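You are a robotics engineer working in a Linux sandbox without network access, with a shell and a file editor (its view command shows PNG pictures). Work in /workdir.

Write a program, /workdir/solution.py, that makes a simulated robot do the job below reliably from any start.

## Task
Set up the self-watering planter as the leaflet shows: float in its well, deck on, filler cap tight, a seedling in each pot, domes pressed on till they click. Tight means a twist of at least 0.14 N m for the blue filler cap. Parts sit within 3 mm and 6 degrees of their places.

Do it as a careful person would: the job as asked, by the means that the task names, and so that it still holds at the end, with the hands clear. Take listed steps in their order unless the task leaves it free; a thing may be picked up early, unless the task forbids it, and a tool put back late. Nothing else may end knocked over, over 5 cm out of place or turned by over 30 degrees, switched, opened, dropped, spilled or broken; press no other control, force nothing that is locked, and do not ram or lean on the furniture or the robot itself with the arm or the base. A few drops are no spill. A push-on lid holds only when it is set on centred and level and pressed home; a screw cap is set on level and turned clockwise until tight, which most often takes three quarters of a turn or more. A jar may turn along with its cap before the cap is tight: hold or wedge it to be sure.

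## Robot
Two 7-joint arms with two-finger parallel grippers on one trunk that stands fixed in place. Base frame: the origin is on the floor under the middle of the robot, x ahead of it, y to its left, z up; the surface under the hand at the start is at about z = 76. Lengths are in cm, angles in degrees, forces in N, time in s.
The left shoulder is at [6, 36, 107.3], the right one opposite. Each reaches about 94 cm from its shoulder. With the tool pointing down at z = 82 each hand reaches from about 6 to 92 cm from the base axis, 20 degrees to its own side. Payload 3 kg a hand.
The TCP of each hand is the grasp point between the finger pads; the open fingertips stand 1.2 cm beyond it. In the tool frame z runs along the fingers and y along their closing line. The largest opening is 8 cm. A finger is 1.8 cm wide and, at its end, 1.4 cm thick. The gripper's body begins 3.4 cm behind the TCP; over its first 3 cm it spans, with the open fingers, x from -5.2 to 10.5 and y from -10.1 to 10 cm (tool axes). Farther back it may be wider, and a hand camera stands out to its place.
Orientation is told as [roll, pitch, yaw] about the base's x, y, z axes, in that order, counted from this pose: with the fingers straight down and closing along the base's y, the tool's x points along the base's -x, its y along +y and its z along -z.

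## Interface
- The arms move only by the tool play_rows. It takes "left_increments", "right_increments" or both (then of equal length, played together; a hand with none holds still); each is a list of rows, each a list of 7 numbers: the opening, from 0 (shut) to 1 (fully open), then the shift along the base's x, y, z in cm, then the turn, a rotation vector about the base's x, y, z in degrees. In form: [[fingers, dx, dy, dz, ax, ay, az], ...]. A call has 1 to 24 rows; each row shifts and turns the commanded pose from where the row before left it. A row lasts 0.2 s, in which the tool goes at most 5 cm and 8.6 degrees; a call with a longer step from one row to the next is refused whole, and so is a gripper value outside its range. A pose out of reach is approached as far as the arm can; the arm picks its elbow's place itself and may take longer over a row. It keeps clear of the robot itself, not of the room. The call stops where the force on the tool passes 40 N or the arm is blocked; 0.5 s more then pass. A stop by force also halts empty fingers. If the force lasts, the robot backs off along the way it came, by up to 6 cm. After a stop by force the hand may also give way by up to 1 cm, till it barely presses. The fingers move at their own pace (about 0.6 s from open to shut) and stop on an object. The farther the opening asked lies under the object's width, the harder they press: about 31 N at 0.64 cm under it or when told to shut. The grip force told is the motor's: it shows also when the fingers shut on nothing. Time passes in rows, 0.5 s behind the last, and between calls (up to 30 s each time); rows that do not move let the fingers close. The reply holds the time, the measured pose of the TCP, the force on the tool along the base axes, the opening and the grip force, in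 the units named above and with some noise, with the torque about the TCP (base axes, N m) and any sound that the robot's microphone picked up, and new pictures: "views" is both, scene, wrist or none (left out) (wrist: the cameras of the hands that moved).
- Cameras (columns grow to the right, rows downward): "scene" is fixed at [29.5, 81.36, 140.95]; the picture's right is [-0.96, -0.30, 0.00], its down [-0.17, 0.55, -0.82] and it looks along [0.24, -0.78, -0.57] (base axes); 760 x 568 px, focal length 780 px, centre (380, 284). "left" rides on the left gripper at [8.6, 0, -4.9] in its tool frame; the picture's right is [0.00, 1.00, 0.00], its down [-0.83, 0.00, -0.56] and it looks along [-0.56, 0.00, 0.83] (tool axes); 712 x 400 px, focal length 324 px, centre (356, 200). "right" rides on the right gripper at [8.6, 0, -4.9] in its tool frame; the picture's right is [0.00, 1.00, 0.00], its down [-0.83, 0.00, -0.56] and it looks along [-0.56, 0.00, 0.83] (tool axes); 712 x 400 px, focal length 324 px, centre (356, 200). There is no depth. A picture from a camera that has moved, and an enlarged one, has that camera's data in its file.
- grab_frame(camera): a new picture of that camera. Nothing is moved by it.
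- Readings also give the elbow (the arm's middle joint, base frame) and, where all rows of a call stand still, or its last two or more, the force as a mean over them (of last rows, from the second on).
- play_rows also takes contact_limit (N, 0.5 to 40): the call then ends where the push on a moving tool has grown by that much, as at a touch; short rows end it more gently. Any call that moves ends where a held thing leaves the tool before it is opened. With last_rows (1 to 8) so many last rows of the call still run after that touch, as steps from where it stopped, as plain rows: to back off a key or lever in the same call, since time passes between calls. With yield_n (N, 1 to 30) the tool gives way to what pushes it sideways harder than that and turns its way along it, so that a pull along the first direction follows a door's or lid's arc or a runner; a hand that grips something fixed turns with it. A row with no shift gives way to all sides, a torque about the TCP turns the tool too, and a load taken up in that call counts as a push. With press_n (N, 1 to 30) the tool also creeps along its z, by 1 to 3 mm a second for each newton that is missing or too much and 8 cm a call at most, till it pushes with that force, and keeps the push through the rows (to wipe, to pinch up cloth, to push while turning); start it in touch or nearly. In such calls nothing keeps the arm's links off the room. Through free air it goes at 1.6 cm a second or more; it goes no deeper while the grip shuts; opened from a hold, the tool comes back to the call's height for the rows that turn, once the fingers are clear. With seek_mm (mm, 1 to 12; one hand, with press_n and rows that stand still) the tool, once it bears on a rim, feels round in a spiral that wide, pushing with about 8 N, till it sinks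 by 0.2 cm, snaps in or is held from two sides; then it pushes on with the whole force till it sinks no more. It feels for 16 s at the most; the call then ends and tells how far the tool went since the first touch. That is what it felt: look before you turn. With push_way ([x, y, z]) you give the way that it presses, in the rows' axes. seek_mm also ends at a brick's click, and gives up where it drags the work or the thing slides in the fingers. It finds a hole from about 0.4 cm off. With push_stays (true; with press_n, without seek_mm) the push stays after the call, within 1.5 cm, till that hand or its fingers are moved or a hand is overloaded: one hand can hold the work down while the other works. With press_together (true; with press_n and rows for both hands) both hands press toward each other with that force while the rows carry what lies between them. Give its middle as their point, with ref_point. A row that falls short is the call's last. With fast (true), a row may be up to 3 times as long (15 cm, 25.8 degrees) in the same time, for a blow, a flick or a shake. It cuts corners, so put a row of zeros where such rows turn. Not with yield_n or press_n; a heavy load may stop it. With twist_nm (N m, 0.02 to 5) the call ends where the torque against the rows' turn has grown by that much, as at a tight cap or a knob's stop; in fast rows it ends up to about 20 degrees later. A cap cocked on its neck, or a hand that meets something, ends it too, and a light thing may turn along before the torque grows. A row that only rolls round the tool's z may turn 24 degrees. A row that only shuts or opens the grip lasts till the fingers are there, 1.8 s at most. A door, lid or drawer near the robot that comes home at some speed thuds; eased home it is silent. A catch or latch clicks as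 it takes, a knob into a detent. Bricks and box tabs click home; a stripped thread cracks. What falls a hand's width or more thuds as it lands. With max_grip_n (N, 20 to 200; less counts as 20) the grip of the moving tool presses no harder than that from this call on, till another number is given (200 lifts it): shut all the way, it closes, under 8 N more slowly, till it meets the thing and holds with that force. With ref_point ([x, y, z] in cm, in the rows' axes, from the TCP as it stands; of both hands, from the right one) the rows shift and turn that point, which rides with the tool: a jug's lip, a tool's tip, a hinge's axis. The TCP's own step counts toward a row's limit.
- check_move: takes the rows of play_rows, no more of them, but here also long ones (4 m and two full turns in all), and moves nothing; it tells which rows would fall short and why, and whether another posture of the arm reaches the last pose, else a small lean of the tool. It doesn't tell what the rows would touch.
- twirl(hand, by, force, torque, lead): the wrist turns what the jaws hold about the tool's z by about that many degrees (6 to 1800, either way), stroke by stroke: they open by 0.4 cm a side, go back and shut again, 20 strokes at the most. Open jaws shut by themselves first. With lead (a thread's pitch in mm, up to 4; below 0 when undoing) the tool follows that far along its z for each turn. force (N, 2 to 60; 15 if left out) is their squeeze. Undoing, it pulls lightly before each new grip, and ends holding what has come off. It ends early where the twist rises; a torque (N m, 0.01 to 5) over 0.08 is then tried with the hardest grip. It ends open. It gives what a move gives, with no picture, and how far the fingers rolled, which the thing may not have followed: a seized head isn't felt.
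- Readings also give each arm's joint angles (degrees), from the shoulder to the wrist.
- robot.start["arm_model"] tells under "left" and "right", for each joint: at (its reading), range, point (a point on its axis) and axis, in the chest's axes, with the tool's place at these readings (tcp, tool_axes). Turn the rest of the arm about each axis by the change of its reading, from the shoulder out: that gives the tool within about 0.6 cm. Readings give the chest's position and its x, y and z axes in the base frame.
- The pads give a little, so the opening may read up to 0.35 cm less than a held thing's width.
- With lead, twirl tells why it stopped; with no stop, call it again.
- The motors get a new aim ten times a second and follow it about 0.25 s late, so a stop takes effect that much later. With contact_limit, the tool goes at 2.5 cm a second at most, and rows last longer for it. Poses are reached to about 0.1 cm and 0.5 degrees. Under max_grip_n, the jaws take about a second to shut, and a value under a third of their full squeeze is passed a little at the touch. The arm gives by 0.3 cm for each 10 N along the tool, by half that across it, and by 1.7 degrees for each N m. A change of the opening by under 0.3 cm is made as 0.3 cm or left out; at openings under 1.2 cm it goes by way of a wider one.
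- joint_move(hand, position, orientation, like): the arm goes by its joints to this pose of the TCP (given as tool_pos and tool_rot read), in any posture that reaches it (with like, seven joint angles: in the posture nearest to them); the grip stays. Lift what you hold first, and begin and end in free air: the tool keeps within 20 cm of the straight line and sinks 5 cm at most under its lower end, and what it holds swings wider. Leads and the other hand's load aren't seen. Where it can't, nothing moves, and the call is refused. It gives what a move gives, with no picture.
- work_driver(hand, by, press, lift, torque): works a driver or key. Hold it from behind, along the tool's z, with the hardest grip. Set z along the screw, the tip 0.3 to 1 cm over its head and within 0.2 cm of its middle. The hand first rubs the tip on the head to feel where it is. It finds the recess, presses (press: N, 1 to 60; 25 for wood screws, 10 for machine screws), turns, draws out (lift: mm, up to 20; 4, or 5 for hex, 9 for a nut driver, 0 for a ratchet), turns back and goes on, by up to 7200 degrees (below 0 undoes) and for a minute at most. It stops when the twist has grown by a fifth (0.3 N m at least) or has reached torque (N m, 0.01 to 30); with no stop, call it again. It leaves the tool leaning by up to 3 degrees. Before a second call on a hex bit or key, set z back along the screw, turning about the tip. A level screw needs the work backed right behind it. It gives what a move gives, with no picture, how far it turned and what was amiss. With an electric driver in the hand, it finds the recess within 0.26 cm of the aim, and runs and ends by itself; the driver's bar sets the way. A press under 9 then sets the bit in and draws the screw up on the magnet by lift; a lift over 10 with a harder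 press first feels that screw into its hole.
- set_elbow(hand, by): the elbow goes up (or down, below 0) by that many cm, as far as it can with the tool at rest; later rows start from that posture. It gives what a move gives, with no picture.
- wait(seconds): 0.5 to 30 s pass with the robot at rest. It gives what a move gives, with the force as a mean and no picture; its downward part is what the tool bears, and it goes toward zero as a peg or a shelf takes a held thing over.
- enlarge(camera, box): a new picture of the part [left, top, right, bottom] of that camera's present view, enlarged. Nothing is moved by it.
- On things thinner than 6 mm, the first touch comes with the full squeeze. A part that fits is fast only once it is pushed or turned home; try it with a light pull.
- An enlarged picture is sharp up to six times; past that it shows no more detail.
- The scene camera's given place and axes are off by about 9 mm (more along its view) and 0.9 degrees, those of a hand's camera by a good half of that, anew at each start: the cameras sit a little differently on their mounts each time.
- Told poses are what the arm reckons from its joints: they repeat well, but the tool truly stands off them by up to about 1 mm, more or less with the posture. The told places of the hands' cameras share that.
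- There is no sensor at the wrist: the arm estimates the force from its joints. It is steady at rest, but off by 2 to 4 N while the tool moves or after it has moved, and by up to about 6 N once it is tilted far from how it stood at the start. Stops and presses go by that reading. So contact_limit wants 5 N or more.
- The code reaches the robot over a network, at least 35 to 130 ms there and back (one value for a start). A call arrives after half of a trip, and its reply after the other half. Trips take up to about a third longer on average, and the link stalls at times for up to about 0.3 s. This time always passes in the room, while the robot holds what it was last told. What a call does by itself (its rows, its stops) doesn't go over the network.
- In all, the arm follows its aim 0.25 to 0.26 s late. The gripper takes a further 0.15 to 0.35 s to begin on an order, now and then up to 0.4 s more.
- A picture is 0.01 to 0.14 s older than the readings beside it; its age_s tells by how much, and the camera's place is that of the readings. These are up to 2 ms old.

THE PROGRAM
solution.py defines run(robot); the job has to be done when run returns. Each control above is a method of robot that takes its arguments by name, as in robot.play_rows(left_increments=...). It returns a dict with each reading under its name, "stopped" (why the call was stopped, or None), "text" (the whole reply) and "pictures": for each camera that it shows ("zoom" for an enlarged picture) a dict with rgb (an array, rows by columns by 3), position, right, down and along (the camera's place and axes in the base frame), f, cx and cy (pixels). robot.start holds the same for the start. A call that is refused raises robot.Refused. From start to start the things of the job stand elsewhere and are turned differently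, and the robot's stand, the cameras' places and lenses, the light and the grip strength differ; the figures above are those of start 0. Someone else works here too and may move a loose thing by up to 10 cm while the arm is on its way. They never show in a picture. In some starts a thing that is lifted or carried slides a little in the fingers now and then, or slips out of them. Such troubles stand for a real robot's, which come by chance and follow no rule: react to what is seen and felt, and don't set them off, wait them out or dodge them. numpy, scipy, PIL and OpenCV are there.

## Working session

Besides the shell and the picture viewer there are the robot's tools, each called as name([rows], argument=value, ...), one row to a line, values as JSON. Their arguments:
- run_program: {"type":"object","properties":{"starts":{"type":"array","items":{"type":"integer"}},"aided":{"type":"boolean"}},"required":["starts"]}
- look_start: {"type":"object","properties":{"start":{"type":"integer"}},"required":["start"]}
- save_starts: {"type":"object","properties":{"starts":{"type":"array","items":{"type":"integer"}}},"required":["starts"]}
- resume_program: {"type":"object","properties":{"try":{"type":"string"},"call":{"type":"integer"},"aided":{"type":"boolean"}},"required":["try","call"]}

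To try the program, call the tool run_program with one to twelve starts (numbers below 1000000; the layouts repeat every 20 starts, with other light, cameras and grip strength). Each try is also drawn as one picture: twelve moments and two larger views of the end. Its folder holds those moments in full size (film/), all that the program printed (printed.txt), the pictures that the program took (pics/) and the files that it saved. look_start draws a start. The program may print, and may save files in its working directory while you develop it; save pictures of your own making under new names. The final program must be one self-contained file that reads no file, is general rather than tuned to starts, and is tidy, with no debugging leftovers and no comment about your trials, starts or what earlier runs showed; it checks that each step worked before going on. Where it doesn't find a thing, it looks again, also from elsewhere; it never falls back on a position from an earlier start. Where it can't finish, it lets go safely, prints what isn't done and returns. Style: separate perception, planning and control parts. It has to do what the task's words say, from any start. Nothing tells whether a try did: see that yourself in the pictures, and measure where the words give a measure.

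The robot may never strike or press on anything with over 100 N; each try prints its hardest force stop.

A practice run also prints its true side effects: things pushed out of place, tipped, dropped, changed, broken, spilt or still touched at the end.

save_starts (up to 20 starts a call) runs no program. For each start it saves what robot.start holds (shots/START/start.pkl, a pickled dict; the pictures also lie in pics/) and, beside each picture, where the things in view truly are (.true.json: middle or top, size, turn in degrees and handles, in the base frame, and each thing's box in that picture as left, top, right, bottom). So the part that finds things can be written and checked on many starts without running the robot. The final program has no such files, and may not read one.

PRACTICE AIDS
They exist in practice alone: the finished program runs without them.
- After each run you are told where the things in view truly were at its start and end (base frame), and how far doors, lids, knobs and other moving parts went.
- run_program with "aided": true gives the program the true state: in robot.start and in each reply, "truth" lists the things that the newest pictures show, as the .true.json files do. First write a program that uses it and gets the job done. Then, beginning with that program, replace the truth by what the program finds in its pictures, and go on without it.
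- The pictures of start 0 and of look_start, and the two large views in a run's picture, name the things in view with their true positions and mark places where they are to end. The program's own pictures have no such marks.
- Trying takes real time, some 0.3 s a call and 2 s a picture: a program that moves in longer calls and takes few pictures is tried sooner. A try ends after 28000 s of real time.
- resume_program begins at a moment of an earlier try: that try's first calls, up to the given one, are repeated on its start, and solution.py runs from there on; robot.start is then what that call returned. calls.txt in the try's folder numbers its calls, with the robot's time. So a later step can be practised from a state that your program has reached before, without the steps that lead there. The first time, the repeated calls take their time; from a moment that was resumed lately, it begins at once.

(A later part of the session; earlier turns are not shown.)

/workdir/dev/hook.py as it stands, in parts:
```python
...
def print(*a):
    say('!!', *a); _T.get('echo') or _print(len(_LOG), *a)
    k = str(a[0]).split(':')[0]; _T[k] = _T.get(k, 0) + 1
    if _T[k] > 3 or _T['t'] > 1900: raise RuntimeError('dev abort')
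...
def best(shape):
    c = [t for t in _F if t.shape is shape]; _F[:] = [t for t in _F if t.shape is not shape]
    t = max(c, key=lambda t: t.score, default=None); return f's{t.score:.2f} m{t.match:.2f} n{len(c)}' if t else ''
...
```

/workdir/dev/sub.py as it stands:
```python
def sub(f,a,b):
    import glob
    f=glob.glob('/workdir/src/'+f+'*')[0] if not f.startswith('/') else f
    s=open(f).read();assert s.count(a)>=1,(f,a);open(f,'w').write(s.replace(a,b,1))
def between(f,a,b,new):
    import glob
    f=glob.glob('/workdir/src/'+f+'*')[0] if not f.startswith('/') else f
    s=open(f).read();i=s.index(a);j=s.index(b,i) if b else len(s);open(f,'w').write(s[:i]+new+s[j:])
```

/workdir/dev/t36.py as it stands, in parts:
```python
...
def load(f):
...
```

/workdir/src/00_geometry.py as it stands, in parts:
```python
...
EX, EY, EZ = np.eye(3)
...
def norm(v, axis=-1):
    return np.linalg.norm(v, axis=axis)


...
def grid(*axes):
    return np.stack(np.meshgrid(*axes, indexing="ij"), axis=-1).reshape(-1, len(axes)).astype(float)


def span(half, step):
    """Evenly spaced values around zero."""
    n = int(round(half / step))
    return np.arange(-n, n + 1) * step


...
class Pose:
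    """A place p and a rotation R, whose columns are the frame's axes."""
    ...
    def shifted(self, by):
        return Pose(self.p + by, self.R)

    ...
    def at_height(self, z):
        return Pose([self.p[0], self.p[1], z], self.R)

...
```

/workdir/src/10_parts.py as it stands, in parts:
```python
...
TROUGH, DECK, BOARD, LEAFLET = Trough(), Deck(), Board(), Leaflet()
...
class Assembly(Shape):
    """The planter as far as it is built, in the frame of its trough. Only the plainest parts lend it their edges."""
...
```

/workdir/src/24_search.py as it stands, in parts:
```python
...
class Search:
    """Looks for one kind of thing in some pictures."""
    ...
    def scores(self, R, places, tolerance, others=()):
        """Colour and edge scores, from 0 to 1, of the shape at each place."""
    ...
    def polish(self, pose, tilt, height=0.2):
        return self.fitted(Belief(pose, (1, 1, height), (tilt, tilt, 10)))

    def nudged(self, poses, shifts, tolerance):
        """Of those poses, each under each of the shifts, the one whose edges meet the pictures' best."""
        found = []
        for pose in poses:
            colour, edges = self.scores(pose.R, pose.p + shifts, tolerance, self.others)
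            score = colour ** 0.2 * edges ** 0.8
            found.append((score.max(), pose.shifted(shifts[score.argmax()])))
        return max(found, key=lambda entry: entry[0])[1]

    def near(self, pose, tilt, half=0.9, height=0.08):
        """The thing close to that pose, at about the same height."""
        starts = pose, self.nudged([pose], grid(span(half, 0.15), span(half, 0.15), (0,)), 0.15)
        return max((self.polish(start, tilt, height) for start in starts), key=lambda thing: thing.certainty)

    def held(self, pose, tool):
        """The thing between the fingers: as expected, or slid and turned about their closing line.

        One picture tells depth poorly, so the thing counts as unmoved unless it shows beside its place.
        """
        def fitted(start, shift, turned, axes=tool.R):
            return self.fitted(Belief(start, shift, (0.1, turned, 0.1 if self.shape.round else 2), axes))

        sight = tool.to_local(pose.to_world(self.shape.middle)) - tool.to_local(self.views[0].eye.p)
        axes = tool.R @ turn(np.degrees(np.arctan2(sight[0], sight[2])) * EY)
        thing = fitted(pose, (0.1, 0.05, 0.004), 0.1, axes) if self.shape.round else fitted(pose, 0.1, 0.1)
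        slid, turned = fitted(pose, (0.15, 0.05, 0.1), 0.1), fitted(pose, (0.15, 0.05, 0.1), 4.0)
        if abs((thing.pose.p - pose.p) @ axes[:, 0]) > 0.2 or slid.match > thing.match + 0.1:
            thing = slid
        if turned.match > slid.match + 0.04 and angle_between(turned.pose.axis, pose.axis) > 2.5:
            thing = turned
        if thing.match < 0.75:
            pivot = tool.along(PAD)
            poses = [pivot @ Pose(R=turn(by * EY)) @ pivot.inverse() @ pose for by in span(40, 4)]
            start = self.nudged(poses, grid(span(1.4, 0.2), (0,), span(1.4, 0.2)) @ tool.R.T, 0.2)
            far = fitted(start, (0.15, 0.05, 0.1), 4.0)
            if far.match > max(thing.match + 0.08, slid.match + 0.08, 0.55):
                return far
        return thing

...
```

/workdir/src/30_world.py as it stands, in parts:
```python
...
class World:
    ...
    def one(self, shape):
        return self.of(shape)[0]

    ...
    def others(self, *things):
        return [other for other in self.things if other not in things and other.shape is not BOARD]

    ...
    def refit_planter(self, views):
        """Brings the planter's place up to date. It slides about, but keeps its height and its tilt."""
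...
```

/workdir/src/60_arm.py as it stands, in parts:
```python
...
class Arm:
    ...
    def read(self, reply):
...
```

```bash
cd /workdir && cat src/64_handler.py src/70_job.py; cat dev/hook.py; cat dev/t36.py; cat dev/t10.py
```

```text
# ======================================================================================================
# Control: taking a part up and setting it down
# ======================================================================================================

class Handler:
    """Grasps and places under the eye of the hand's camera, and by feel over the last centimetres."""

    HOVER = 5.0

    def __init__(self, world, mover):
        self.world, self.mover, self.planner = world, mover, mover.planner

    @staticmethod
    def close_look(arm, thing, margin=1.0):
        return arm.look(thing.pose.to_world(grid(*zip(thing.shape.low - margin, thing.shape.high + margin))))

    def reach_for(self, arm, thing, grip, opening, alone=True):
        """Brings the open fingers around the thing, looking on the way."""
        planned, views = thing.pose @ grip, []
        arm.order = opening
        with self.planner.shunning(arm, planned):
            self.mover.travel(arm, [planned.along(-APPROACH)], alone)
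        for gone in self.world.gone(arm.look(), thing):
            raise Lost(gone, f"a {gone.name} is no longer where it was seen")
        for back, then in ((APPROACH, 3.5), (3.5, 0.0)):
            views.append(self.close_look(arm, thing))
            before = thing.pose
            self.world.refit(thing, views[-1:])
            if len(views) > 1 and thing.pose.off(before)[0] < 0.6:
                self.world.refit(thing, views)
            tool = thing.pose @ grip
            if np.any(np.greater(tool.off(planned), (0.6, 6))):
                if tool.off(planned)[0] > 2 or np.isinf(self.planner.judge(arm, [tool], opening)[0]):
                    raise Trouble(f"the {thing.name} lies otherwise than planned for")
            with self.planner.shunning(arm, tool):
                arm.follow([tool.along(-back)], 2.0)
                if arm.feel((tool.along(-then - 0.6), 0.5), (tool.along(-then), 0.2), limit=8)["stopped"]:
                    raise Lost(thing, f"the hand touched something on its way to the {thing.name}")
        arm.settle(tool)

    def take(self, plan):
        arm, thing, grips = plan.arm, plan.thing, plan.grips
        self.reach_for(arm, thing, plan.grip, grips.opening)
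        with self.planner.shunning(arm, arm.pose):
            arm.open_to(0)
            if not -0.5 < arm.opening - grips.width < 0.35:
                arm.open_to(grips.opening)
                raise Lost(thing, f"the fingers did not shut on the {thing.name} as they should")
        if thing.shape is DECK and not self.world.of(STAND):
            self.world.things.append(Thing(STAND, thing.pose))
        arm.load, arm.grips, arm.hold, arm.attempts = thing, grips, arm.pose.inverse() @ thing.pose, 0
        arm.follow([arm.pose.shifted(3.5 * EZ)], 1.2)

    def hover(self, arm, seat, goals):
        """Brings the load over its seat and measures both; returns the tool pose in which it will sit."""
        load, world = arm.load, self.world
        for _ in range(4):
            lift = (seat.entry + self.HOVER) * seat.up
            ends = self.planner.endings(arm, goals or [seat.pose])
            if not ends:
                raise Trouble(f"the {load.name} can't be set down the way it is held")
            end = ends[self.mover.travel(arm, [(end @ arm.hold.inverse()).shifted(lift) for end in ends])]
            offset = seat.base.pose.inverse() @ end
            close = arm.look(np.vstack([load.skin, end.to_world(load.shape.skin * [1.3, 1.3, 1])]))
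            held = Search(load.shape, [close], None).held(load.pose, arm.pose)
            if held.match > 0.35:
                load.move_to(held.pose)
                arm.hold = arm.pose.inverse() @ load.pose
            if seat.base in world.fitted:
                world.refit_planter([arm.look()])
                world.refit_base(seat.base, close)
            tool = seat.base.pose @ offset @ arm.hold.inverse()
            if np.all(np.less(tool.shifted(lift).off(arm.pose), (0.5, 3))):
                return tool
        raise Trouble(f"the {load.name} does not come to rest over its place")

    def lower(self, arm, seat, tool):
        """Lets the load down; returns how far it stays above its seat."""
        def left():
            return (arm.pose.p - tool.p) @ seat.up

        for aside in (0, 0.15, -0.15, 0) if seat.shape is DECK and seat.base in self.world.fitted else (0,):
            aim = tool.shifted(aside * tool.R[:, 0])
            if left() < seat.entry + 1:
                arm.follow([arm.pose.shifted(0.5 * seat.up)])
            arm.settle(aim.shifted((seat.entry + 0.5) * seat.up))
            arm.feel((aim.shifted(max(seat.entry - 0.4, 0) * seat.up), 0.1), (aim.shifted(0.02 * seat.up), 0.18))
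            if left() < 0.3:
                break
        if left() > 0.3 and seat.shape in (FLOAT, DECK, CAP) and seat.base in self.world.fitted:
            arm.press(8, seek_mm=3, push_way=list(map(float, -seat.up)))
        return left()

    def let_go(self, arm):
        arm.load = None
        arm.open_to(arm.grips.release)
        arm.follow([arm.pose.along(-2), arm.pose.along(-7)], 2.0)

    def put(self, arm, seat, goals=None):
        """Sets the load into its seat, lets go and backs off."""
        for _ in range(2):
            arm.attempts += 1
            tool = self.hover(arm, seat, goals)
            if self.lower(arm, seat, tool) < (0.6 if seat.shape in (POT, PLUG) or goals else 0.3):
                return self.let_go(arm)
            arm.follow([tool.shifted((seat.entry + self.HOVER) * seat.up)], 1.5)
        raise Trouble(f"the {seat.shape.name} does not go into its place")

    def check(self, arm, seat, thing):
        views = [arm.look()]
        self.world.refit_planter(views)
        if not self.world.seen_in(seat, thing, views):
            raise Lost(thing, f"the {thing.name} does not sit as it should")

    def touch(self, arm, spot, ignore, yaws, leans):
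        """Brings the shut fingertips down on that spot till they touch it."""
        tools = [spot @ Pose(R=tool_rotation(yaw, lean)).along(-1.2) for yaw in yaws for lean in leans]
        costs = self.planner.stances(arm, tools, 0, ignore) + [tool.off(arm.pose)[1] / 60 for tool in tools]
        tools = [tools[i] for i in np.argsort(costs)]
        arm.order = 0
        tool = tools[self.mover.travel(arm, [tool.shifted(3 * spot.axis) for tool in tools])]
        arm.settle(tool.shifted(0.8 * spot.axis))
        if not arm.feel((tool.shifted(-0.7 * spot.axis), 0.12))["stopped"]:
            raise Lost(ignore[0], f"the {ignore[0].name} was not felt where it was seen")

    def set_down(self, arm):
        """Gets rid of the load on a free spot, or else right under the hand."""
        thing = arm.load
        rests = self.planner.rests(thing) + self.planner.rests(thing, lying=True) if thing.shape.round else []
        if arm.attempts < 5 and self.planner.endings(arm, rests):
            return self.put_aside(arm, rests)
        arm.feel((arm.pose.shifted((TABLE_Z - thing.skin[:, 2].min()) * EZ), 0.2))
        self.let_go(arm)
        raise Lost(thing, f"the {thing.name} had to be set down where it was")

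    def put_aside(self, arm, goals):
        """Sets the load down in one of those poses on the table or the board, and sees how it stays."""
        thing = arm.load
        self.put(arm, Seat(thing.shape, Thing(BOARD, Pose()), Pose(), entry=0.2), goals)
        if thing.shape.round and thing.pose.tilt < 45:
            thing.move_to(Pose(self.world.ground().rest(thing.shape, np.eye(3), thing.pose.p[None, :2])[0]))
        self.world.refit(thing, [self.close_look(arm, thing, 2.0)])


# ======================================================================================================
# The job
# ======================================================================================================

class Job:
    """The leaflet's steps in their order, each checked, and tried anew where it went wrong."""

    TRIES, DETOUR = 10, 3.0
    TORQUE, PITCH_MM, LEAST_TURN = 0.25, 3, 150

    def __init__(self, robot):
        self.world = World()
        self.planner = Planner(self.world)
        self.mover = Mover(robot, self.planner)
        self.scout = Scout(self.world, self.mover)
        self.handler = Handler(self.world, self.mover)
        self.snaps_before, self.cap_turned = {}, 0.0

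    def steps(self):
        yield "find the parts", self.scout.survey
        yield "stand the trough firmly", self.steady_trough
        yield "put the float in its well", partial(self.fit, FLOAT)
        yield "put the deck on", partial(self.fit, DECK)
        yield "screw the filler cap tight", self.screw_cap
        for shape, number in itertools.product((POT, PLUG), range(3)):
            yield f"put {shape.name} {number + 1} in", partial(self.fit, shape, number)
        for number in range(3):
            yield f"press dome {number + 1} on", partial(self.click_dome, number)
        yield "look it all over", self.look_over

    def run(self):
        steps = list(self.steps())
        while steps and self.attempt(*steps[0]):
            steps.pop(0)
        for arm in self.mover.arms:
            self.attempt(f"clear the {arm.hand} hand", partial(self.clear, arm), looking=False)
        print("Not done: " + "; ".join(name for name, _ in steps) + "." if steps else "The planter is set up.")

    def attempt(self, name, action, looking=True):
        """Tries a step till it works; before a new try the hands back off, and what was lost is looked for."""
        for tries in range(self.TRIES):
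            try:
                if tries:
                    self.mover.back_off()
                if looking and self.world.things:
                    self.scout.find_missing()
                action()
                return True
            except Trouble as trouble:
                print(f"To {name}: {trouble}.")
                if isinstance(trouble, Lost):
                    self.scout.forget(trouble.thing)
        return False

    def clear(self, arm):
        if arm.load:
            self.handler.set_down(arm)
        self.mover.park(arm)

    def best_transfer(self, things, goals_of):
        plans = [plan for thing in things for goals in [goals_of(thing)]
                 for arm in self.mover.arms for plan in self.planner.transfers(arm, thing, goals)]
        return min(plans, key=lambda plan: plan.cost, default=None)

    def take_for(self, seat):
        """Takes up a part for that seat; one that lies badly for it is first stood or laid on a free spot."""
        for arm in self.mover.arms:
            if arm.load and arm.load.shape is seat.shape and arm.attempts < 2 and self.planner.endings(arm, [seat.pose]):
                return arm
            if arm.load:
                self.handler.set_down(arm)
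        for _ in range(4):
            things = self.world.loose(seat.shape)
            things = [thing for thing in things if self.world.is_on_planter(thing)] or things
            direct, aside = self.best_transfer(things, lambda thing: [seat.pose]), None
            if seat.shape.round and (not direct or direct.thing.pose.tilt > 45):
                aside = self.best_transfer(things, self.planner.rests)
            if direct and not (aside and aside.cost + self.DETOUR < direct.cost):
                self.handler.take(direct)
                return direct.arm
            if seat.shape.round:
                aside = aside or self.best_transfer(things, partial(self.planner.rests, lying=True))
            if not aside:
                break
            self.handler.take(aside)
            self.handler.put_aside(aside.arm, [aside.goal])
        raise Lost(things[0], f"no {seat.shape.name} can be grasped")

    def fit(self, shape, number=0):
        """Brings a part into its seat, unless one sits there already, and returns it."""
        world, seat = self.world, self.world.seats(shape)[number]
        for thing in world.of(shape):
            if seat.holds(thing) and not self.mover.holds(thing):
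                world.admit(thing, seat, seat.depth(thing))
                return thing
        arm = self.take_for(seat)
        thing = arm.load
        self.handler.put(arm, seat)
        self.handler.check(arm, seat, thing)
        return thing

    def steady_trough(self):
        """Sets the trough wholly onto the board where it would rock under a push."""
        trough = self.world.one(TROUGH)
        if self.mover.holds(trough) or not self.world.stands_firm(trough):
            goals = self.planner.firm_places(trough)[:60:10]
            plans = (self.best_transfer([trough], lambda _: [goal]) for goal in goals)
            plan = None if self.mover.holds(trough) else next(filter(None, plans), None)
            if plan:
                self.handler.take(plan)
            if self.mover.holds(trough):
                self.handler.put_aside(self.mover.holds(trough), [plan.goal] if plan else goals)
        self.world.level = trough.pose.p[2]

    def screw_cap(self):
        """Sets the cap on and turns it till it is tight, while the other hand holds the planter down."""
        cap, seat = self.fit(CAP), self.world.seats(CAP)[0]
        arm = self.mover.arm_for(cap.middle - seat.base.middle)
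        helper = self.mover.other(arm)
        spot = seat.base.pose @ Pose([0.7 - DECK.HALF[0], 0, DECK.THICKNESS])
        self.handler.touch(helper, spot, [seat.base, self.world.one(TROUGH)], span(30, 15), (0, 10, 20))
        helper.press(10, push_way=[0, 0, -1], push_stays=True)
        grips = [Pose([0, 0, 1.35], tool_rotation(yaw)) for yaw in range(0, 360, 15)]
        costs = self.planner.stances(arm, [cap.pose @ grip for grip in grips], GRIPS[CAP].opening)
        self.handler.reach_for(arm, cap, grips[np.argmin(costs)], GRIPS[CAP].opening, alone=False)
        for _ in range(5):
            rolled, tight = arm.twirl(360, self.TORQUE, self.PITCH_MM)
            self.cap_turned += rolled
            if tight or rolled < 350:
                break
        jammed = tight and self.cap_turned < self.LEAST_TURN
        if jammed:
            self.cap_turned = 0
            arm.twirl(-self.LEAST_TURN, 2 * self.TORQUE, -self.PITCH_MM)
        arm.open_to(GRIPS[CAP].opening)
        arm.follow([arm.pose.along(-7)], 2.0)
        helper.follow([helper.pose.along(-7)], 2.0)
        self.handler.check(arm, seat, cap)
        if jammed or not tight:
            raise Trouble("the cap did not go down tight")

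    def click_dome(self, number):
        """Sets a dome on, and presses on its knob, harder and harder, till it clicks."""
        def clicked():
            return self.mover.snaps > self.snaps_before[number]

        seat = self.world.seats(DOME)[number]
        if number not in self.snaps_before or not any(map(seat.holds, self.world.of(DOME))):
            self.snaps_before[number] = self.mover.snaps
        dome = self.fit(DOME, number)
        if not clicked():
            arm = self.mover.nearest(dome.middle)
            self.handler.touch(arm, dome.pose.along(DOME.height), [dome], range(0, 360, 15), (0,))
            for force in (10, 15, 20, 25, 30):
                if not clicked():
                    arm.press(force)
            arm.follow([arm.pose.along(-4)], 2.0)
            if not clicked():
                self.world.fitted.remove(dome)
                self.take_for(seat)
                raise Trouble("no click was heard, so the dome is set on anew")

    def look_over(self):
        """Sees that the domes are all still on; one that is not is put on anew."""
        world = self.world
        for number in range(3):
            self.click_dome(number)
        views = self.scout.views_of(world.one(DECK).middle, 2, 24)
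        world.refit_planter(views)
        for dome in world.of(DOME):
            if world.search(dome, views).near(dome.pose, 1).certainty < LIKELY:
                raise Lost(dome, "a dome is no longer on its pot")


def run(robot):
    Job(robot).run()


# ---------------- development hooks (not part of the final program) ----------------
import pickle, time, traceback
np.set_printoptions(precision=2, suppress=True, linewidth=200)
_LOG, _T = [], {'truth': [], 't': 0}
_NAMES = {'white planter trough': TROUGH, 'cork float': FLOAT, 'green planter deck': DECK, 'small clay pot': POT, 'basil seedling plug': PLUG, 'clear dome': DOME, 'blue filler cap': CAP}
_OUT = []
def say(*a):
    _OUT.append(' '.join(map(str, ('%5.0f' % _T['t'], len(_LOG), *a))))
    if _T.get('echo'): _print(_OUT[-1])
_print = print
def print(*a):
    say('!!', *a); _T.get('echo') or _print(len(_LOG), *a)
    k = str(a[0]).split(':')[0]; _T[k] = _T.get(k, 0) + 1
    if _T[k] > 3 or _T['t'] > 1900: raise RuntimeError('dev abort')
class Spy:
    def __init__(s, robot): s.robot, s.start, s.Refused = robot, robot.start, robot.Refused
    def __getattr__(s, name):
        def call(**k):
            t0, s0 = time.time(), _T['t']
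            try: r = getattr(s.robot, name)(**k)
            except s.Refused as e:
                _LOG.append((name, k, str(e))); say('REFUSED', name, e); raise
            _LOG.append((name, k, {**r, 'pictures': {c: {**p, 'rgb': cv2.imencode('.png', np.asarray(p['rgb']))[1]} for c, p in (r.get('pictures') or {}).items()}}))
            if r.get('truth'): _T['truth'] = r['truth']
            _T['t'] = r.get('time_s', _T['t']); _T.setdefault('wall', []).append((name, time.time() - t0, _T['t'] - s0, len(k.get('left_increments') or k.get('right_increments') or [])))
            extra = [l for l in r['text'].split('\n') if l.strip() and not l.startswith(('left_', 'right_', 'chest', 'time_s', 'stops so far')) and 'joints allow' not in l]
            if name not in ('grab_frame', 'enlarge') and extra and 'every row is in reach' not in r['text']:
                h = k.get('hand') or ('left' if 'left_increments' in k else 'right')
                say('  ', name, {a: b for a, b in k.items() if 'incr' not in a}, ' / '.join(extra).replace("; the commanded pose now lies on the row's line, as far along as the tool got", '')[:330], r.get(h + '_tool_pos'), r.get(h + '_contact_force'))
            return r
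        return call
def terr(t):
    c = [q for q in _T['truth'] if _NAMES.get(q['name']) is t.shape]
    if not c: return ''
    q = min(c, key=lambda q: norm(t.middle - q['centre']))
    return f" err{t.middle - q['centre']} tilt {t.pose.tilt:.1f}/{q['tilt']}" + ('' if t.shape.round else f" yaw{wrap(t.pose.yaw - q['yaw']):.1f}")
def after(cls, name, f):
    old = getattr(cls, name)
    def new(*a, **k):
        r = old(*a, **k); f(r, *a, **k); return r
    setattr(cls, name, new)
def before(cls, name, f):
    old = getattr(cls, name)
    def new(*a, **k):
        f(*a, **k); return old(*a, **k)
    setattr(cls, name, new)
def tool_text(arm, t):
    c = arm.kinematics.coordinates(t.p, t.R); return f'{c[:3].round(1)} y{c[6]:.0f} l{c[3:5].round()}'
_F = []
after(Search, 'fitted', lambda r, *a: _F.append(r))
def best(shape):
    c = [t for t in _F if t.shape is shape]; _F[:] = [t for t in _F if t.shape is not shape]
    t = max(c, key=lambda t: t.score, default=None); return f's{t.score:.2f} m{t.match:.2f} n{len(c)}' if t else ''
before(World, 'refit', lambda *a: _F.clear())
before(World, 'refit_planter', lambda *a: _F.clear())
after(World, 'refit', lambda r, w, t, v: say('  refit', t.name, len(v), best(t.shape), t.middle, f't{t.pose.tilt:.0f}', terr(t)))
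after(World, 'refit_planter', lambda r, w, v: say('  planter', [f'{f.match:.2f}' for f in _F], terr(w.one(TROUGH))) or _F.clear())
before(World, 'seen_in', lambda *a: _F.clear())
after(World, 'seen_in', lambda r, w, s, t, v: say('  seen_in', t.name, r, [(round(f.score, 2), round(f.match, 2), s.pose.to_local(f.pose.p).round(2).tolist(), round(angle_between(f.pose.axis, s.up).item(), 1)) for f in (max(_F[:len(_F) // 2], key=lambda f: f.match), max(_F[len(_F) // 2:], key=lambda f: f.match))]))
after(World, 'refit_base', lambda r, w, t, a: say('  base', t.name, [f'{f.match:.2f}' for f in _F], t.middle, terr(t)))
after(World, 'find_again', lambda r, w, t, v: say('  found again', t.name, best(t.shape), t.middle, round(t.pose.yaw), terr(t)))
after(World, 'find_parts', lambda r, w, sh, v, c, h: say('  parts', sh.name, [(t.middle.round(1).tolist(), round(t.score, 2), round(t.pose.tilt)) for t in w.loose(sh)], 'doubt', len(r)))
after(World, 'find_large', lambda r, w, *a: say('  large', [(t.name, t.middle.round(1).tolist(), round(t.score, 2), round(t.pose.yaw), round(t.pose.tilt)) for t in w.things]))
after(Search, 'held', lambda r, s, pose, tool: say('  held', r.name, f'm{r.match:.2f}', 'slid', (r.middle - pose.to_world(r.shape.middle)) @ tool.R, turn_vector(r.pose.R @ pose.R.T) @ tool.R, terr(r)))
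before(Handler, 'take', lambda s, p: say('take', p.arm.hand, p.thing.name, f'cost {p.cost:.1f}', tool_text(p.arm, p.thing.pose @ p.grip), '->', p.goal.p.round(1), f'tilt {p.thing.pose.tilt:.0f}>{p.goal.tilt:.0f}'))
after(Handler, 'lower', lambda r, s, arm, seat, tool: say('  lowered', f'left {r:.2f}', 'off', arm.pose.p - tool.p, 'F', arm.force, 'op', arm.opening, 'dq %.0f' % abs(arm.joints - arm.kinematics.solve(arm.pose.p[None], arm.pose.R[None])[0]).max()))
after(Job, 'look_over', lambda r, j: say('  over', [(round(f.score, 2), round(f.match, 2)) for f in _F if f.shape is DOME]))
before(Job, 'attempt', lambda s, name, *a, **k: say('==', name))
after(Arm, 'unwind', lambda r, a: say('  unwound', a.hand, a.joints.round()))
_run = run
def run(robot):
    t0 = time.time()
    try: _run(Spy(robot))
    except Exception as e: say(traceback.format_exc()); _print(e if 'dev abort' in str(e) else traceback.format_exc()[-600:])
    finally:
        if not _T.get('echo'):
            open('trace.txt', 'w').write('\n'.join(_OUT) + '\n'); pickle.dump((dict(robot.start), _LOG), open('log.pkl', 'wb')); pickle.dump(_T.get('wall'), open('wall.pkl', 'wb'))
        _print('calls', len(_LOG), 'pictures', sum(l[0] in ('grab_frame', 'enlarge') for l in _LOG), 'sim %.0f real %.0f cpu %.0f' % (_T['t'], time.time() - t0, time.process_time()))
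"find_again offline"
import sys,glob,os,pickle,time
os.environ['OMP_NUM_THREADS']='1';os.environ['OPENBLAS_NUM_THREADS']='1'
for _f in sorted(glob.glob('/workdir/src/[0-9]*.py')): exec(compile(open(_f).read(),_f,'exec'))
_s=open('/workdir/dev/lib.py').read();exec(_s[_s.index('def draw'):])
np.set_printoptions(precision=2,suppress=True,linewidth=200)
def load(f):
    d=pickle.load(open(f,'rb'));w=World();w.level=d['level']
    for n,p,R,fit in d['things']:
        t=Thing(globals()[n],Pose(p,R));w.things.append(t)
        if fit: w.fitted.append(t)
    w.fitted.sort(key=lambda t:t.shape is not TROUGH)
    vs=[]
    for pic,p,R,op,mp,mR,cast in d['views']:
        c=Camera();c.mount=Pose(mp,mR);c.cast=cast;vs.append(View(c,pic,Pose(p,R),op))
    return w,w.one(globals()[d['what']]),vs,d['truth']
if __name__=='__main__':
  ims=[]
  for f in sys.argv[1:]:
    w,t,vs,truth=load(f);t0=time.time()
    F=[];old=Search.fitted
    def fitted(s,*a):
        r=old(s,*a);F.append(r);return r
    Search.fitted=fitted
    try: w.find_again(t,vs);res='ok'
    except Lost as e: res=str(e)
    Search.fitted=old
    q=[q for q in truth if q['name'].endswith(t.name)][0]
    print(f,res,t.middle-q['centre'],round(wrap(t.pose.yaw-q['yaw']),1),sorted([(round(x.score,2),round(x.match,2),round(norm(x.middle-q['centre']),1)) for x in F])[::-1][:5],'%.0fs'%(time.time()-t0))
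    ims+=[draw(v,w.fitted if t in w.fitted else [t]) for v in vs]
  save(ims,4,.6)
"planner offline on perceived layouts"
__name__='x';exec(open('/workdir/dev/t7.py').read().split("if sys.argv")[0])
class FakeRobot:
    def __init__(s,st): s.start=pickle.load(open(f'/workdir/shots/{st}/start.pkl','rb'))
def perceived(s):
    if os.path.exists(f'/workdir/dev/w{s}.pkl'):
        th,seen,bare=pickle.load(open(f'/workdir/dev/w{s}.pkl','rb'));W=World();W.things=[Thing(globals()[n],Pose(p,R)) for n,p,R in th]
        W.clutter.seen,W.clutter.bare=seen,bare;W.clutter.conclude(W.things);return W
    cams,V,th,sv,kn=cached(s);f=f'/workdir/dev/small{s}.pkl';shs=(POT,PLUG,CAP,FLOAT,DOME)
    if not os.path.exists(f):
        G=Ground(kn[:1]);out=[]
        for t in th:
            if t.shape.round:
                z=[v for v in V if v.aim is not None and v.tag not in('cal','survey','first') and norm(np.array(v.aim)-t.centre)<.3]
                r=Search(t.shape,z,G,kn[1:]).round_thing(t.centre);out.append((shs.index(t.shape),r.pose.p,r.pose.R))
        pickle.dump(out,open(f,'wb'))
    W=World();W.things=kn+[Thing(shs[i],Pose(p,R)) for i,p,R in pickle.load(open(f,'rb'))]
    for v in sv: W.clutter.add(v,W.things)
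    W.clutter.conclude(W.things);return W
def desc(pl):
    if not pl: return 'NONE'
    p=min(pl,key=lambda p:p.cost);c=[p.arm.kinematics.coordinates(t.p,t.R) for t in(p.thing.pose@p.grip,p.goal@p.grip)]
    return f"{p.arm.hand[0]}{p.cost:.0f}[y{c[0][6]:.0f} l{norm(c[0][3:6]):.0f}>y{c[1][6]:.0f} l{norm(c[1][3:6]):.0f}]"
if sys.argv[0].endswith('t10.py'):
 for s in map(int,sys.argv[1:]):
    W=perceived(s);r=FakeRobot(s);arms=[Arm(r,h) for h in HANDS];P=Planner(W);t0=time.time();out=[]
    tr=W.one(TROUGH)
    if not W.stands_firm(tr):
        g=P.firm_places(tr)[:1];out.append('TR %.1f %.0f '%g[0].off(tr.pose)+desc([p for a in arms for p in P.transfers(a,tr,g)]));tr.pose=g[0]
    W.fitted=[tr];W.level=tr.pose.p[2]
    for sh,n in((FLOAT,1),(DECK,1),(CAP,1),(POT,3),(PLUG,3),(DOME,3)):
      for i in range(n):
        seat=W.seats(sh)[i];goal=seat.pose
        pl=[p for t in W.loose(sh) for a in arms for p in P.transfers(a,t,[goal])]
        if pl: p=min(pl,key=lambda p:p.cost);t=p.thing;d=desc(pl)
        else: t=W.loose(sh)[0];d='NONE'
        if sh.round and (not pl or t.pose.tilt>45):
            d+=' up:'+desc([p for a in arms for p in P.transfers(a,t,P.rests(t))])
            if 'up:NONE' in d: d+=' lie:'+desc([p for a in arms for p in P.transfers(a,t,P.rests(t,True))])
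        out.append(sh.name[:2]+(f'({t.pose.tilt:.0f})' if t.pose.tilt>5 else '')+' '+d);t.pose=goal;W.fitted.append(t)
    print(s,*out,'%.0fs'%(time.time()-t0),sep=' | ',flush=True)
```

```bash
cd /workdir && ls dev/*.pkl | head -80; cat dev/t40.py; cat dev/sub.py; cat dev/brief.sh; cat dev/replay.py
```

```text
dev/X8.pkl
dev/X8b.pkl
dev/big0.pkl
dev/big1.pkl
dev/big10.pkl
dev/big11.pkl
dev/big12.pkl
dev/big13.pkl
dev/big14.pkl
dev/big15.pkl
dev/big16.pkl
dev/big17.pkl
dev/big18.pkl
dev/big19.pkl
dev/big2.pkl
dev/big3.pkl
dev/big4.pkl
dev/big5.pkl
dev/big6.pkl
dev/big7.pkl
dev/big8.pkl
dev/big9.pkl
dev/close.pkl
dev/col.pkl
dev/fa_022_start13_207.pkl
dev/fa_022_start18_246.pkl
dev/fa_022_start18_600.pkl
dev/fa_022_start19_380.pkl
dev/fa_022_start2_133.pkl
dev/held_017_start0.pkl
dev/held_017_start15.pkl
dev/held_017_start8.pkl
dev/held_017_start9.pkl
dev/held_019_start1.pkl
dev/held_019_start14.pkl
dev/held_019_start15.pkl
dev/held_019_start16.pkl
dev/held_019_start17.pkl
dev/held_019_start2.pkl
dev/held_019_start4.pkl
dev/noway.pkl
dev/rp_023_start34_625.pkl
dev/rp_023_start34_642.pkl
dev/rp_024_start13_144.pkl
dev/rp_024_start13_195.pkl
dev/small0.pkl
dev/small1.pkl
dev/small10.pkl
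dev/small11.pkl
dev/small12.pkl
dev/small13.pkl
dev/small14.pkl
dev/small15.pkl
dev/small16.pkl
dev/small17.pkl
dev/small18.pkl
dev/small19.pkl
dev/small2.pkl
dev/small3.pkl
dev/small4.pkl
dev/small5.pkl
dev/small6.pkl
dev/small7.pkl
dev/small8.pkl
dev/small9.pkl
dev/sv1.pkl
dev/sv10.pkl
dev/sv11.pkl
dev/sv12.pkl
dev/sv14.pkl
dev/sv15.pkl
dev/sv16.pkl
dev/sv17.pkl
dev/sv2.pkl
dev/sv4.pkl
dev/sv9.pkl
dev/w1.pkl
dev/w10.pkl
dev/w11.pkl
dev/w12.pkl
"belief vs truth at a refit_planter call: t40.py RUN call"
import sys
RUN0,N=sys.argv[1],int(sys.argv[2])
src=open('/workdir/dev/replay.py').read()
a,b=src.split("_T['echo']=True")
sys.argv=['x',RUN0,'own','quiet']
exec(a)
_p=_print
def grab(w,views):
    if len(_LOG) in map(int,os.environ.get('at',str(N)).split()):
        names={id(v):k for k,v in globals().items() if k.isupper()}
        pickle.dump(dict(things=[(names[id(t.shape)],t.pose.p,t.pose.R,t in w.fitted) for t in w.things],level=w.level,what='TROUGH',truth=_T['truth'],
      views=[(dict(right=v.told.R[:,0],down=v.told.R[:,1],along=v.told.R[:,2],position=v.told.p,f=v.f,cx=v.centre[0]+.5,cy=v.centre[1]+.5,rgb=v.rgb),v.tool.p,v.tool.R,2*norm(v.fingers[0].pose.p-v.tool.p),v.camera.mount.p,v.camera.mount.R,v.camera.cast) for v in views]),open(f'/workdir/dev/rp_{RUN0}_{len(_LOG)}.pkl','wb'))
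        for t in w.fitted: _p(len(_LOG),t.name,w.one(TROUGH).pose.to_local(t.pose.p),terr(t))
    if len(_LOG)>=N: raise End
before(World,'refit_planter',grab)
exec("_T['echo']=True"+b)
def sub(f,a,b):
    import glob
    f=glob.glob('/workdir/src/'+f+'*')[0] if not f.startswith('/') else f
    s=open(f).read();assert s.count(a)>=1,(f,a);open(f,'w').write(s.replace(a,b,1))
def between(f,a,b,new):
    import glob
    f=glob.glob('/workdir/src/'+f+'*')[0] if not f.startswith('/') else f
    s=open(f).read();i=s.index(a);j=s.index(b,i) if b else len(s);open(f,'w').write(s[:i]+new+s[j:])
#!/bin/bash
# brief trace: troubles, stops, plans
for r in "$@"; do echo "#### $r"; grep -E '!!|take |leant|REFUSED|Traceback|stopped in row|unwound|found again|parts |False|twirl|heard|fell|short' /workdir/runs/$r/trace.txt | grep -v "changed by as much" | sed -e "s/'push_way': \[[^]]*\]//" -e "s/{'hand': '[a-z]*', 'by': 360, 'force': 25, 'torque': 0.25, 'lead': 3}//" | cut -c1-${W:-170}; done
"replay.py RUN [own] [calls...] : runs the program against a logged try; draws the last fit made after each given call"
import sys,glob,os,pickle
os.environ['OMP_NUM_THREADS']='1';os.environ['OPENBLAS_NUM_THREADS']='1'
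RUN=sorted(glob.glob(f'/workdir/runs/{sys.argv[1]}*'))[0];ARG=sys.argv[2:]
if 'own' in ARG: ARG.remove('own');exec(compile(open(RUN+'/solution.py').read(),'sol','exec'))
else:
    for _f in sorted(glob.glob('/workdir/src/[0-9]*.py'))+['/workdir/dev/hook.py']: exec(compile(open(_f).read(),_f,'exec'))
_s=open('/workdir/dev/lib.py').read();exec(_s[_s.index('def draw'):])
WANT=[int(a) for a in ARG if a.isdigit()];FITS={};STATE={}
class End(BaseException): pass
class Replay:
    class Refused(Exception): pass
    def __init__(s): s.start,s.log=pickle.load(open(RUN+'/log.pkl','rb'));s.i=0
    def __getattr__(s,name):
        def call(**k):
            if s.i>=len(s.log) or (WANT and s.i>=max(WANT)): raise End
            while s.log[s.i][0]!=name or (name=='play_rows' and set(k)!=set(s.log[s.i][1])):
                if name=='check_move': return dict(text='every row is in reach')
                if name=='play_rows' and s.log[s.i][0]!='check_move' and not (s.log[s.i][0]=='play_rows' and len(s.log[s.i][1])==1): _LOG.append(None) if 0 else 0;return s.last
                s.i+=1;_LOG.append(('skip',))
                if s.i>=len(s.log): raise End
            r=s.log[s.i][2];s.i+=1
            if isinstance(r,str): raise s.Refused(r)
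            if 'left_tool_pos' in r: s.last=r
            return {**r,'pictures':{c:{**p,'rgb':cv2.imdecode(p['rgb'],-1)} for c,p in r['pictures'].items()}}
        return call
def keep(r,s,*b):
    if len(_LOG) in WANT: FITS.setdefault((len(_LOG),s.shape.name,id(s.views[-1]),len(s.views)),[]).append((r,s.views,[Thing(o.shape,o.pose) for o in s.others]))
after(Search,'fitted',keep)
after(Job,'__init__',lambda r,s,*a:STATE.update(job=s))
_T['echo']=True
if 'quiet' in ARG: _print=lambda *a:None
try: _run(Spy(Replay()))
except (End,RuntimeError): pass
import builtins;print=builtins.print
def overlays():
    ims=[]
    for k,c in FITS.items():
        t,vs,oth=max(c,key=lambda c:c[0].score)
        if len(vs)==1 or 'all' in ARG:
            for v in vs[-2:]:
                im=draw(v,[t],oth);cv2.putText(im,f'{k[0]} {k[1]} s{t.score:.2f} m{t.match:.2f} t{t.pose.tilt:.0f}',(4,16),0,.55,(255,255,0),2);ims.append(im)
    return ims
if WANT and sys.argv[0].endswith('replay.py'): save(overlays(),2,1 if len(FITS)<7 else .8)
```

```bash
cd /workdir && cat > dev/t41.py <<'EOF'
"refit_planter candidates"
import sys
files=sys.argv[1:]
__name__='x';exec(open('/workdir/dev/t36.py').read())
for f in files:
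    w,t,vs,truth=load(f)
    tr=w.one(TROUGH);q=[q for q in truth if q['name'].endswith('trough')]
    c=np.array(q[0]['centre']) if q else tr.middle
    s=Search(Assembly(w.fitted),vs,None,w.others(*w.fitted))
    pose=tr.pose.at_height(w.level)
    print(f,len(vs),[x.name for x in w.fitted],'prior err',tr.pose.R.T@(tr.middle-c))
    def show(tag,start):
        r=s.polish(start,0.03,0.02);print('   ',tag,'start',tr.pose.R.T@(start.p-pose.p),'->err',tr.pose.R.T@(r.middle-c),'m%.2f s%.2f'%(r.match,r.score))
    show('prior',pose)
    sh=grid(span(0.9,0.15),span(0.9,0.15),(0,))
    show('nudged',s.nudged([pose],sh,0.15))
    col,ed=s.scores(pose.R,pose.p+sh,0.15,s.others)
    show('edges',pose.shifted(sh[ed.argmax()]))
    for d in (EX,-EX,EY,-EY): show('var',pose@Pose(0.45*d))
EOF
python dev/t41.py dev/rp_*.pkl
```

```text
dev/rp_023_start34_625.pkl 1 ['trough', 'deck', 'pot', 'pot', 'seedling', 'seedling', 'seedling', 'filler cap', 'dome', 'dome', 'float', 'pot'] prior err [ 0.09 -0.04  0.01]
    prior start [0. 0. 0.] ->err [ 0.05 -0.01  0.  ] m0.59 s0.55
    nudged start [-0.15  0.01  0.  ] ->err [ 0.04 -0.01  0.01] m0.59 s0.56
    edges start [-0.15  0.01  0.  ] ->err [ 0.04 -0.01  0.01] m0.59 s0.56
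    var start [ 0.44  0.   -0.  ] ->err [ 0.52 -0.01  0.  ] m0.52 s0.51
    var start [-0.44 -0.    0.  ] ->err [-0.24 -0.02  0.01] m0.57 s0.55
    var start [0.   0.45 0.  ] ->err [0.07 0.47 0.02] m0.41 s0.43
    var start [-0.   -0.45 -0.  ] ->err [ 0.03 -0.53  0.01] m0.36 s0.37
dev/rp_023_start34_642.pkl 2 ['trough', 'deck', 'pot', 'pot', 'seedling', 'seedling', 'seedling', 'filler cap', 'dome', 'dome', 'dome', 'float', 'pot'] prior err [ 0.04 -0.01  0.01]
    prior start [0. 0. 0.] ->err [ 0.04 -0.07  0.  ] m0.53 s0.53
    nudged start [0. 0. 0.] ->err [ 0.04 -0.07  0.  ] m0.53 s0.53
    edges start [0. 0. 0.] ->err [ 0.04 -0.07  0.  ] m0.53 s0.53
    var start [ 0.44  0.   -0.  ] ->err [0.34 0.01 0.06] m0.50 s0.50
    var start [-0.44 -0.    0.  ] ->err [-0.35 -0.01  0.04] m0.54 s0.54
    var start [0.   0.45 0.  ] ->err [0.1  0.41 0.  ] m0.40 s0.41
    var start [-0.   -0.45 -0.  ] ->err [ 0.02 -0.11 -0.01] m0.51 s0.51
dev/rp_024_start13_144.pkl 1 ['trough'] prior err [0.6  0.11 0.02]
    prior start [0. 0. 0.] ->err [0.58 0.08 0.01] m0.46 s0.45
    nudged start [-0.42 -0.47  0.  ] ->err [ 0.1  -0.42  0.03] m0.54 s0.54
    edges start [-0.45 -0.03  0.  ] ->err [0.11 0.05 0.03] m0.65 s0.59
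    var start [0.45 0.   0.  ] ->err [0.93 0.06 0.02] m0.41 s0.40
    var start [-0.45 -0.   -0.  ] ->err [0.11 0.05 0.03] m0.65 s0.60
    var start [0.   0.45 0.  ] ->err [0.56 0.42 0.  ] m0.36 s0.39
    var start [-0.   -0.45 -0.  ] ->err [ 0.55 -0.38 -0.01] m0.50 s0.51
dev/rp_024_start13_195.pkl 1 ['trough'] prior err [ 0.07 -0.36  0.02]
    prior start [0. 0. 0.] ->err [ 0.11 -0.39  0.02] m0.60 s0.60
    nudged start [0.15 0.01 0.  ] ->err [ 0.11 -0.39  0.02] m0.60 s0.60
    edges start [-0.02  0.45 -0.  ] ->err [0.12 0.07 0.02] m0.67 s0.61
    var start [0.45 0.   0.  ] ->err [ 0.58 -0.38 -0.  ] m0.53 s0.55
    var start [-0.45 -0.   -0.  ] ->err [-0.16 -0.37 -0.  ] m0.50 s0.52
    var start [ 0.    0.45 -0.  ] ->err [0.12 0.07 0.02] m0.67 s0.61
    var start [-0.   -0.45  0.  ] ->err [ 0.12 -0.76  0.02] m0.43 s0.46
```

```bash
cd /workdir && python - <<'EOF'
exec(open('/workdir/dev/sub.py').read())
between('24','    def nudged(self','    def held(self','''    def near(self, pose, tilt, half=0.9, height=0.08):
        """The thing close to that pose, at about the same height."""
        shifts = grid(span(half, 0.15), span(half, 0.15), (0,))
        colour, edges = self.scores(pose.R, pose.p + shifts, 0.15, self.others)
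        starts = {len(shifts) // 2, edges.argmax(), np.argmax(colour ** 0.2 * edges ** 0.8)}
        return max((self.polish(pose.shifted(shifts[i]), tilt, height) for i in sorted(starts)),
                   key=lambda thing: thing.certainty + thing.match - 0.08 * norm(thing.pose.p - pose.p))

    def nudged(self, poses, shifts, tolerance):
        """Of those poses, each under each of the shifts, the one that meets the pictures best."""
        found = []
        for pose in poses:
            colour, edges = self.scores(pose.R, pose.p + shifts, tolerance, self.others)
            score = colour ** 0.2 * edges ** 0.8
            found.append((score.max(), pose.shifted(shifts[score.argmax()])))
        return max(found, key=lambda entry: entry[0])[1]

''')
EOF
cat > dev/t42.py <<'EOF'
import sys
files=sys.argv[1:]
__name__='x';exec(open('/workdir/dev/t36.py').read())
for f in files:
    w,t,vs,truth=load(f)
    tr=w.one(TROUGH);q=[q for q in truth if q['name'].endswith('trough')]
    c=np.array(q[0]['centre']) if q else tr.middle
    e=tr.middle-c;w.refit_planter(vs);print(f,e,'->',tr.middle-c)
EOF
python dev/t42.py dev/rp_*.pkl; grep -H -E '!!' runs/0{19,2}*/trace.txt | grep -v "set up" | cut -c6-170
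```

```text
dev/rp_023_start34_625.pkl [0.03 0.1  0.01] -> [0.01 0.04 0.01]
dev/rp_023_start34_642.pkl [0.01 0.04 0.01] -> [0.06 0.05 0.  ]
dev/rp_024_start13_144.pkl [ 0.08 -0.6   0.02] -> [ 0.05 -0.12  0.03]
dev/rp_024_start13_195.pkl [-0.36 -0.05  0.02] -> [ 0.06 -0.12  0.02]
019_start1/trace.txt:  510 300 !! To put seedling 2 in: the seedling slipped out of the fingers.
019_start14/trace.txt:  684 405 !! To put seedling 3 in: the seedling lies otherwise than planned for.
019_start14/trace.txt:  784 468 !! To press dome 1 on: the dome lies otherwise than planned for.
019_start14/trace.txt:  847 506 !! To press dome 2 on: the right arm did not get where it should: stopped in row 22 (right hand): the force on the tool passed its li
019_start14/trace.txt:  916 548 !! To press dome 3 on: the dome lies otherwise than planned for.
019_start16/trace.txt:  238 156 !! To put the deck on: the deck does not sit as it should.
019_start17/trace.txt:  238 166 !! To screw the filler cap tight: the filler cap does not sit as it should.
019_start17/trace.txt:  244 168 !! To screw the filler cap tight: the right arm brushed against something.
019_start17/trace.txt:  442 227 !! To screw the filler cap tight: the filler cap does not sit as it should.
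019_start17/trace.txt:  462 242 !! To screw the filler cap tight: the filler cap lies otherwise than planned for.
019_start2/trace.txt:  753 466 !! To press dome 3 on: the right arm brushed against something.
019_start2/trace.txt:  763 475 !! To press dome 3 on: the right arm brushed against something.
019_start2/trace.txt:  774 485 !! To press dome 3 on: the right arm brushed against something.
019_start2/trace.txt:  786 495 !! To press dome 3 on: the right arm brushed against something.
019_start4/trace.txt:  156 103 !! To put the float in its well: the float is no longer where it was seen.
019_start4/trace.txt:  174 116 !! To put the float in its well: the float lies otherwise than planned for.
019_start4/trace.txt:  174 116 !! To put the float in its well: no float can be grasped.
019_start4/trace.txt:  174 116 !! To put the float in its well: no float can be grasped.
020_start11/trace.txt:  548 317 !! To put seedling 3 in: the seedling lies otherwise than planned for.
020_start11/trace.txt:  615 358 !! To put seedling 3 in: the seedling can't be set down the way it is held.
020_start3/trace.txt:  485 289 !! To put seedling 1 in: the seedling does not sit as it should.
020_start6/trace.txt:  558 313 !! To put seedling 2 in: the seedling can't be set down the way it is held.
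020_start6/trace.txt:  599 339 !! To put seedling 2 in: the seedling can't be set down the way it is held.
020_start7/trace.txt:  377 205 !! To put pot 1 in: the pot slipped out of the fingers.
020_start7/trace.txt:  470 270 !! To put pot 3 in: the right arm finds no way.
020_start7/trace.txt:  835 512 !! To press dome 3 on: no click was heard.
020_start7/trace.txt:  868 535 !! To press dome 3 on: no click was heard.
022_start13/trace.txt:  254 194 !! To screw the filler cap tight: the planter is no longer where it was seen.
022_start13/trace.txt:  272 207 !! To screw the filler cap tight: the trough is not to be found.
022_start13/trace.txt:  290 220 !! To screw the filler cap tight: the trough is not to be found.
022_start13/trace.txt:  309 233 !! To screw the filler cap tight: the trough is not to be found.
022_start17/trace.txt:  446 279 !! To put pot 3 in: the right arm finds no way.
022_start18/trace.txt:  110 102 !! To find the parts: the trough and the deck don't show clearly.
022_start18/trace.txt:  287 234 !! To put the deck on: the deck is no longer as it was seen.
022_start18/trace.txt:  676 462 !! To put seedling 3 in: the seedling lies otherwise than planned for.
022_start18/trace.txt:  758 520 !! To press dome 1 on: the dome is no longer as it was seen.
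022_start18/trace.txt:  855 586 !! To press dome 2 on: the planter is no longer where it was seen.
022_start18/trace.txt:  876 600 !! To press dome 2 on: the trough is not to be found.
022_start18/trace.txt:  899 614 !! To press dome 2 on: the trough is not to be found.
022_start18/trace.txt:  922 628 !! To press dome 2 on: the trough is not to be found.
022_start19/trace.txt:  146 106 !! To put the float in its well: the float is no longer as it was seen.
022_start19/trace.txt:  595 368 !! To put seedling 2 in: the planter is no longer where it was seen.
022_start19/trace.txt:  611 380 !! To put seedling 2 in: the trough is not to be found.
022_start19/trace.txt:  629 392 !! To put seedling 2 in: the trough is not to be found.
022_start19/trace.txt:  647 404 !! To put seedling 2 in: the trough is not to be found.
022_start2/trace.txt:  154 120 !! To put the float in its well: the planter is no longer where it was seen.
022_start2/trace.txt:  227 173 !! To screw the filler cap tight: the filler cap is no longer as it was seen.
022_start2/trace.txt:  825 527 !! To press dome 3 on: the dome is no longer as it was seen.
022_start2/trace.txt:  844 542 !! To press dome 3 on: the dome was not felt where it was seen.
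022_start2/trace.txt:  866 557 !! To press dome 3 on: the dome was not felt where it was seen.
022_start2/trace.txt:  886 572 !! To press dome 3 on: the dome was not felt where it was seen.
022_start4/trace.txt:  492 286 !! To put pot 2 in: the left arm finds no way.
022_start4/trace.txt:  492 286 !! To put pot 2 in: the left arm finds no way.
022_start4/trace.txt:  492 286 !! To put pot 2 in: the left arm finds no way.
022_start4/trace.txt:  492 286 !! To put pot 2 in: the left arm finds no way.
023_start13/trace.txt:  235 175 !! To put the deck on: the deck does not sit as it should.
023_start13/trace.txt:  287 213 !! To put the deck on: the deck does not sit as it should.
023_start13/trace.txt:  340 255 !! To put the deck on: the deck does not sit as it should.
023_start13/trace.txt:  392 297 !! To put the deck on: the deck does not sit as it should.
023_start18/trace.txt:  693 444 !! To press dome 2 on: the planter is no longer where it was seen.
023_start19/trace.txt:  225 155 !! To put the deck on: the deck does not sit as it should.
023_start19/trace.txt:  610 370 !! To put seedling 2 in: the planter is no longer where it was seen.
023_start19/trace.txt:  738 448 !! To put seedling 3 in: the seedling does not sit as it should.
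023_start2/trace.txt:  205 152 !! To put the deck on: the deck does not sit as it should.
023_start2/trace.txt:  540 332 !! To put pot 3 in: the right arm did not get where it should: it fell short.
023_start2/trace.txt:  845 542 !! To press dome 3 on: the dome is no longer as it was seen.
023_start27/trace.txt:  232 170 !! To put the deck on: the deck does not sit as it should.
023_start27/trace.txt:  310 226 !! To put the deck on: the deck does not sit as it should.
023_start27/trace.txt:  361 264 !! To put the deck on: the deck does not sit as it should.
023_start27/trace.txt:  414 304 !! To put the deck on: the deck does not sit as it should.
023_start34/trace.txt:  218 152 !! To put the float in its well: the float does not sit as it should.
023_start34/trace.txt:  553 333 !! To put pot 3 in: the pot is no longer as it was seen.
023_start34/trace.txt:  836 511 !! To press dome 1 on: the dome does not go into its place.
023_start34/trace.txt: 1034 642 !! To look it all over: a dome does not sit as it should.
023_start34/trace.txt: 1057 658 !! To look it all over: a dome does not sit as it should.
023_start34/trace.txt: 1094 685 !! To look it all over: the planter is no longer where it was seen.
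023_start34/trace.txt: 1117 698 !! To look it all over: the trough is not to be found.
024_start13/trace.txt:  256 167 !! To put the float in its well: the float does not go into its place.
024_start13/trace.txt:  351 214 !! To put the float in its well: the float does not go into its place.
024_start13/trace.txt:  512 317 !! To screw the filler cap tight: the filler cap lies otherwise than planned for.
024_start13/trace.txt:  535 335 !! To screw the filler cap tight: the planter is no longer where it was seen.
024_start13/trace.txt:  781 448 !! To put pot 3 in: the pot is no longer as it was seen.
024_start13/trace.txt: 1069 626 !! To put seedling 3 in: the seedling does not sit as it should.
024_start13/trace.txt: 1150 681 !! To press dome 1 on: no click was heard, so the dome is set on anew.
024_start27/trace.txt:  382 219 !! To put pot 1 in: the pot lies otherwise than planned for.
024_start29/trace.txt:  492 298 !! To put pot 3 in: the pot slipped out of the fingers.
024_start34/trace.txt:  458 268 !! To put pot 2 in: the pot is no longer as it was seen.
024_start35/trace.txt:  437 245 !! To put pot 2 in: the pot is no longer as it was seen.
024_start35/trace.txt:  518 300 !! To put pot 3 in: the pot slipped out of the fingers.
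024_start35/trace.txt:  527 309 !! To put pot 3 in: no pot can be grasped.
024_start35/trace.txt:  540 318 !! To put pot 3 in: no pot can be grasped.
024_start35/trace.txt:  552 327 !! To put pot 3 in: no pot can be grasped.
024_start36/trace.txt:  423 246 !! To put pot 1 in: the pot is no longer as it was seen.
024_start36/trace.txt:  690 431 !! To put seedling 1 in: the seedling does not sit as it should.
```

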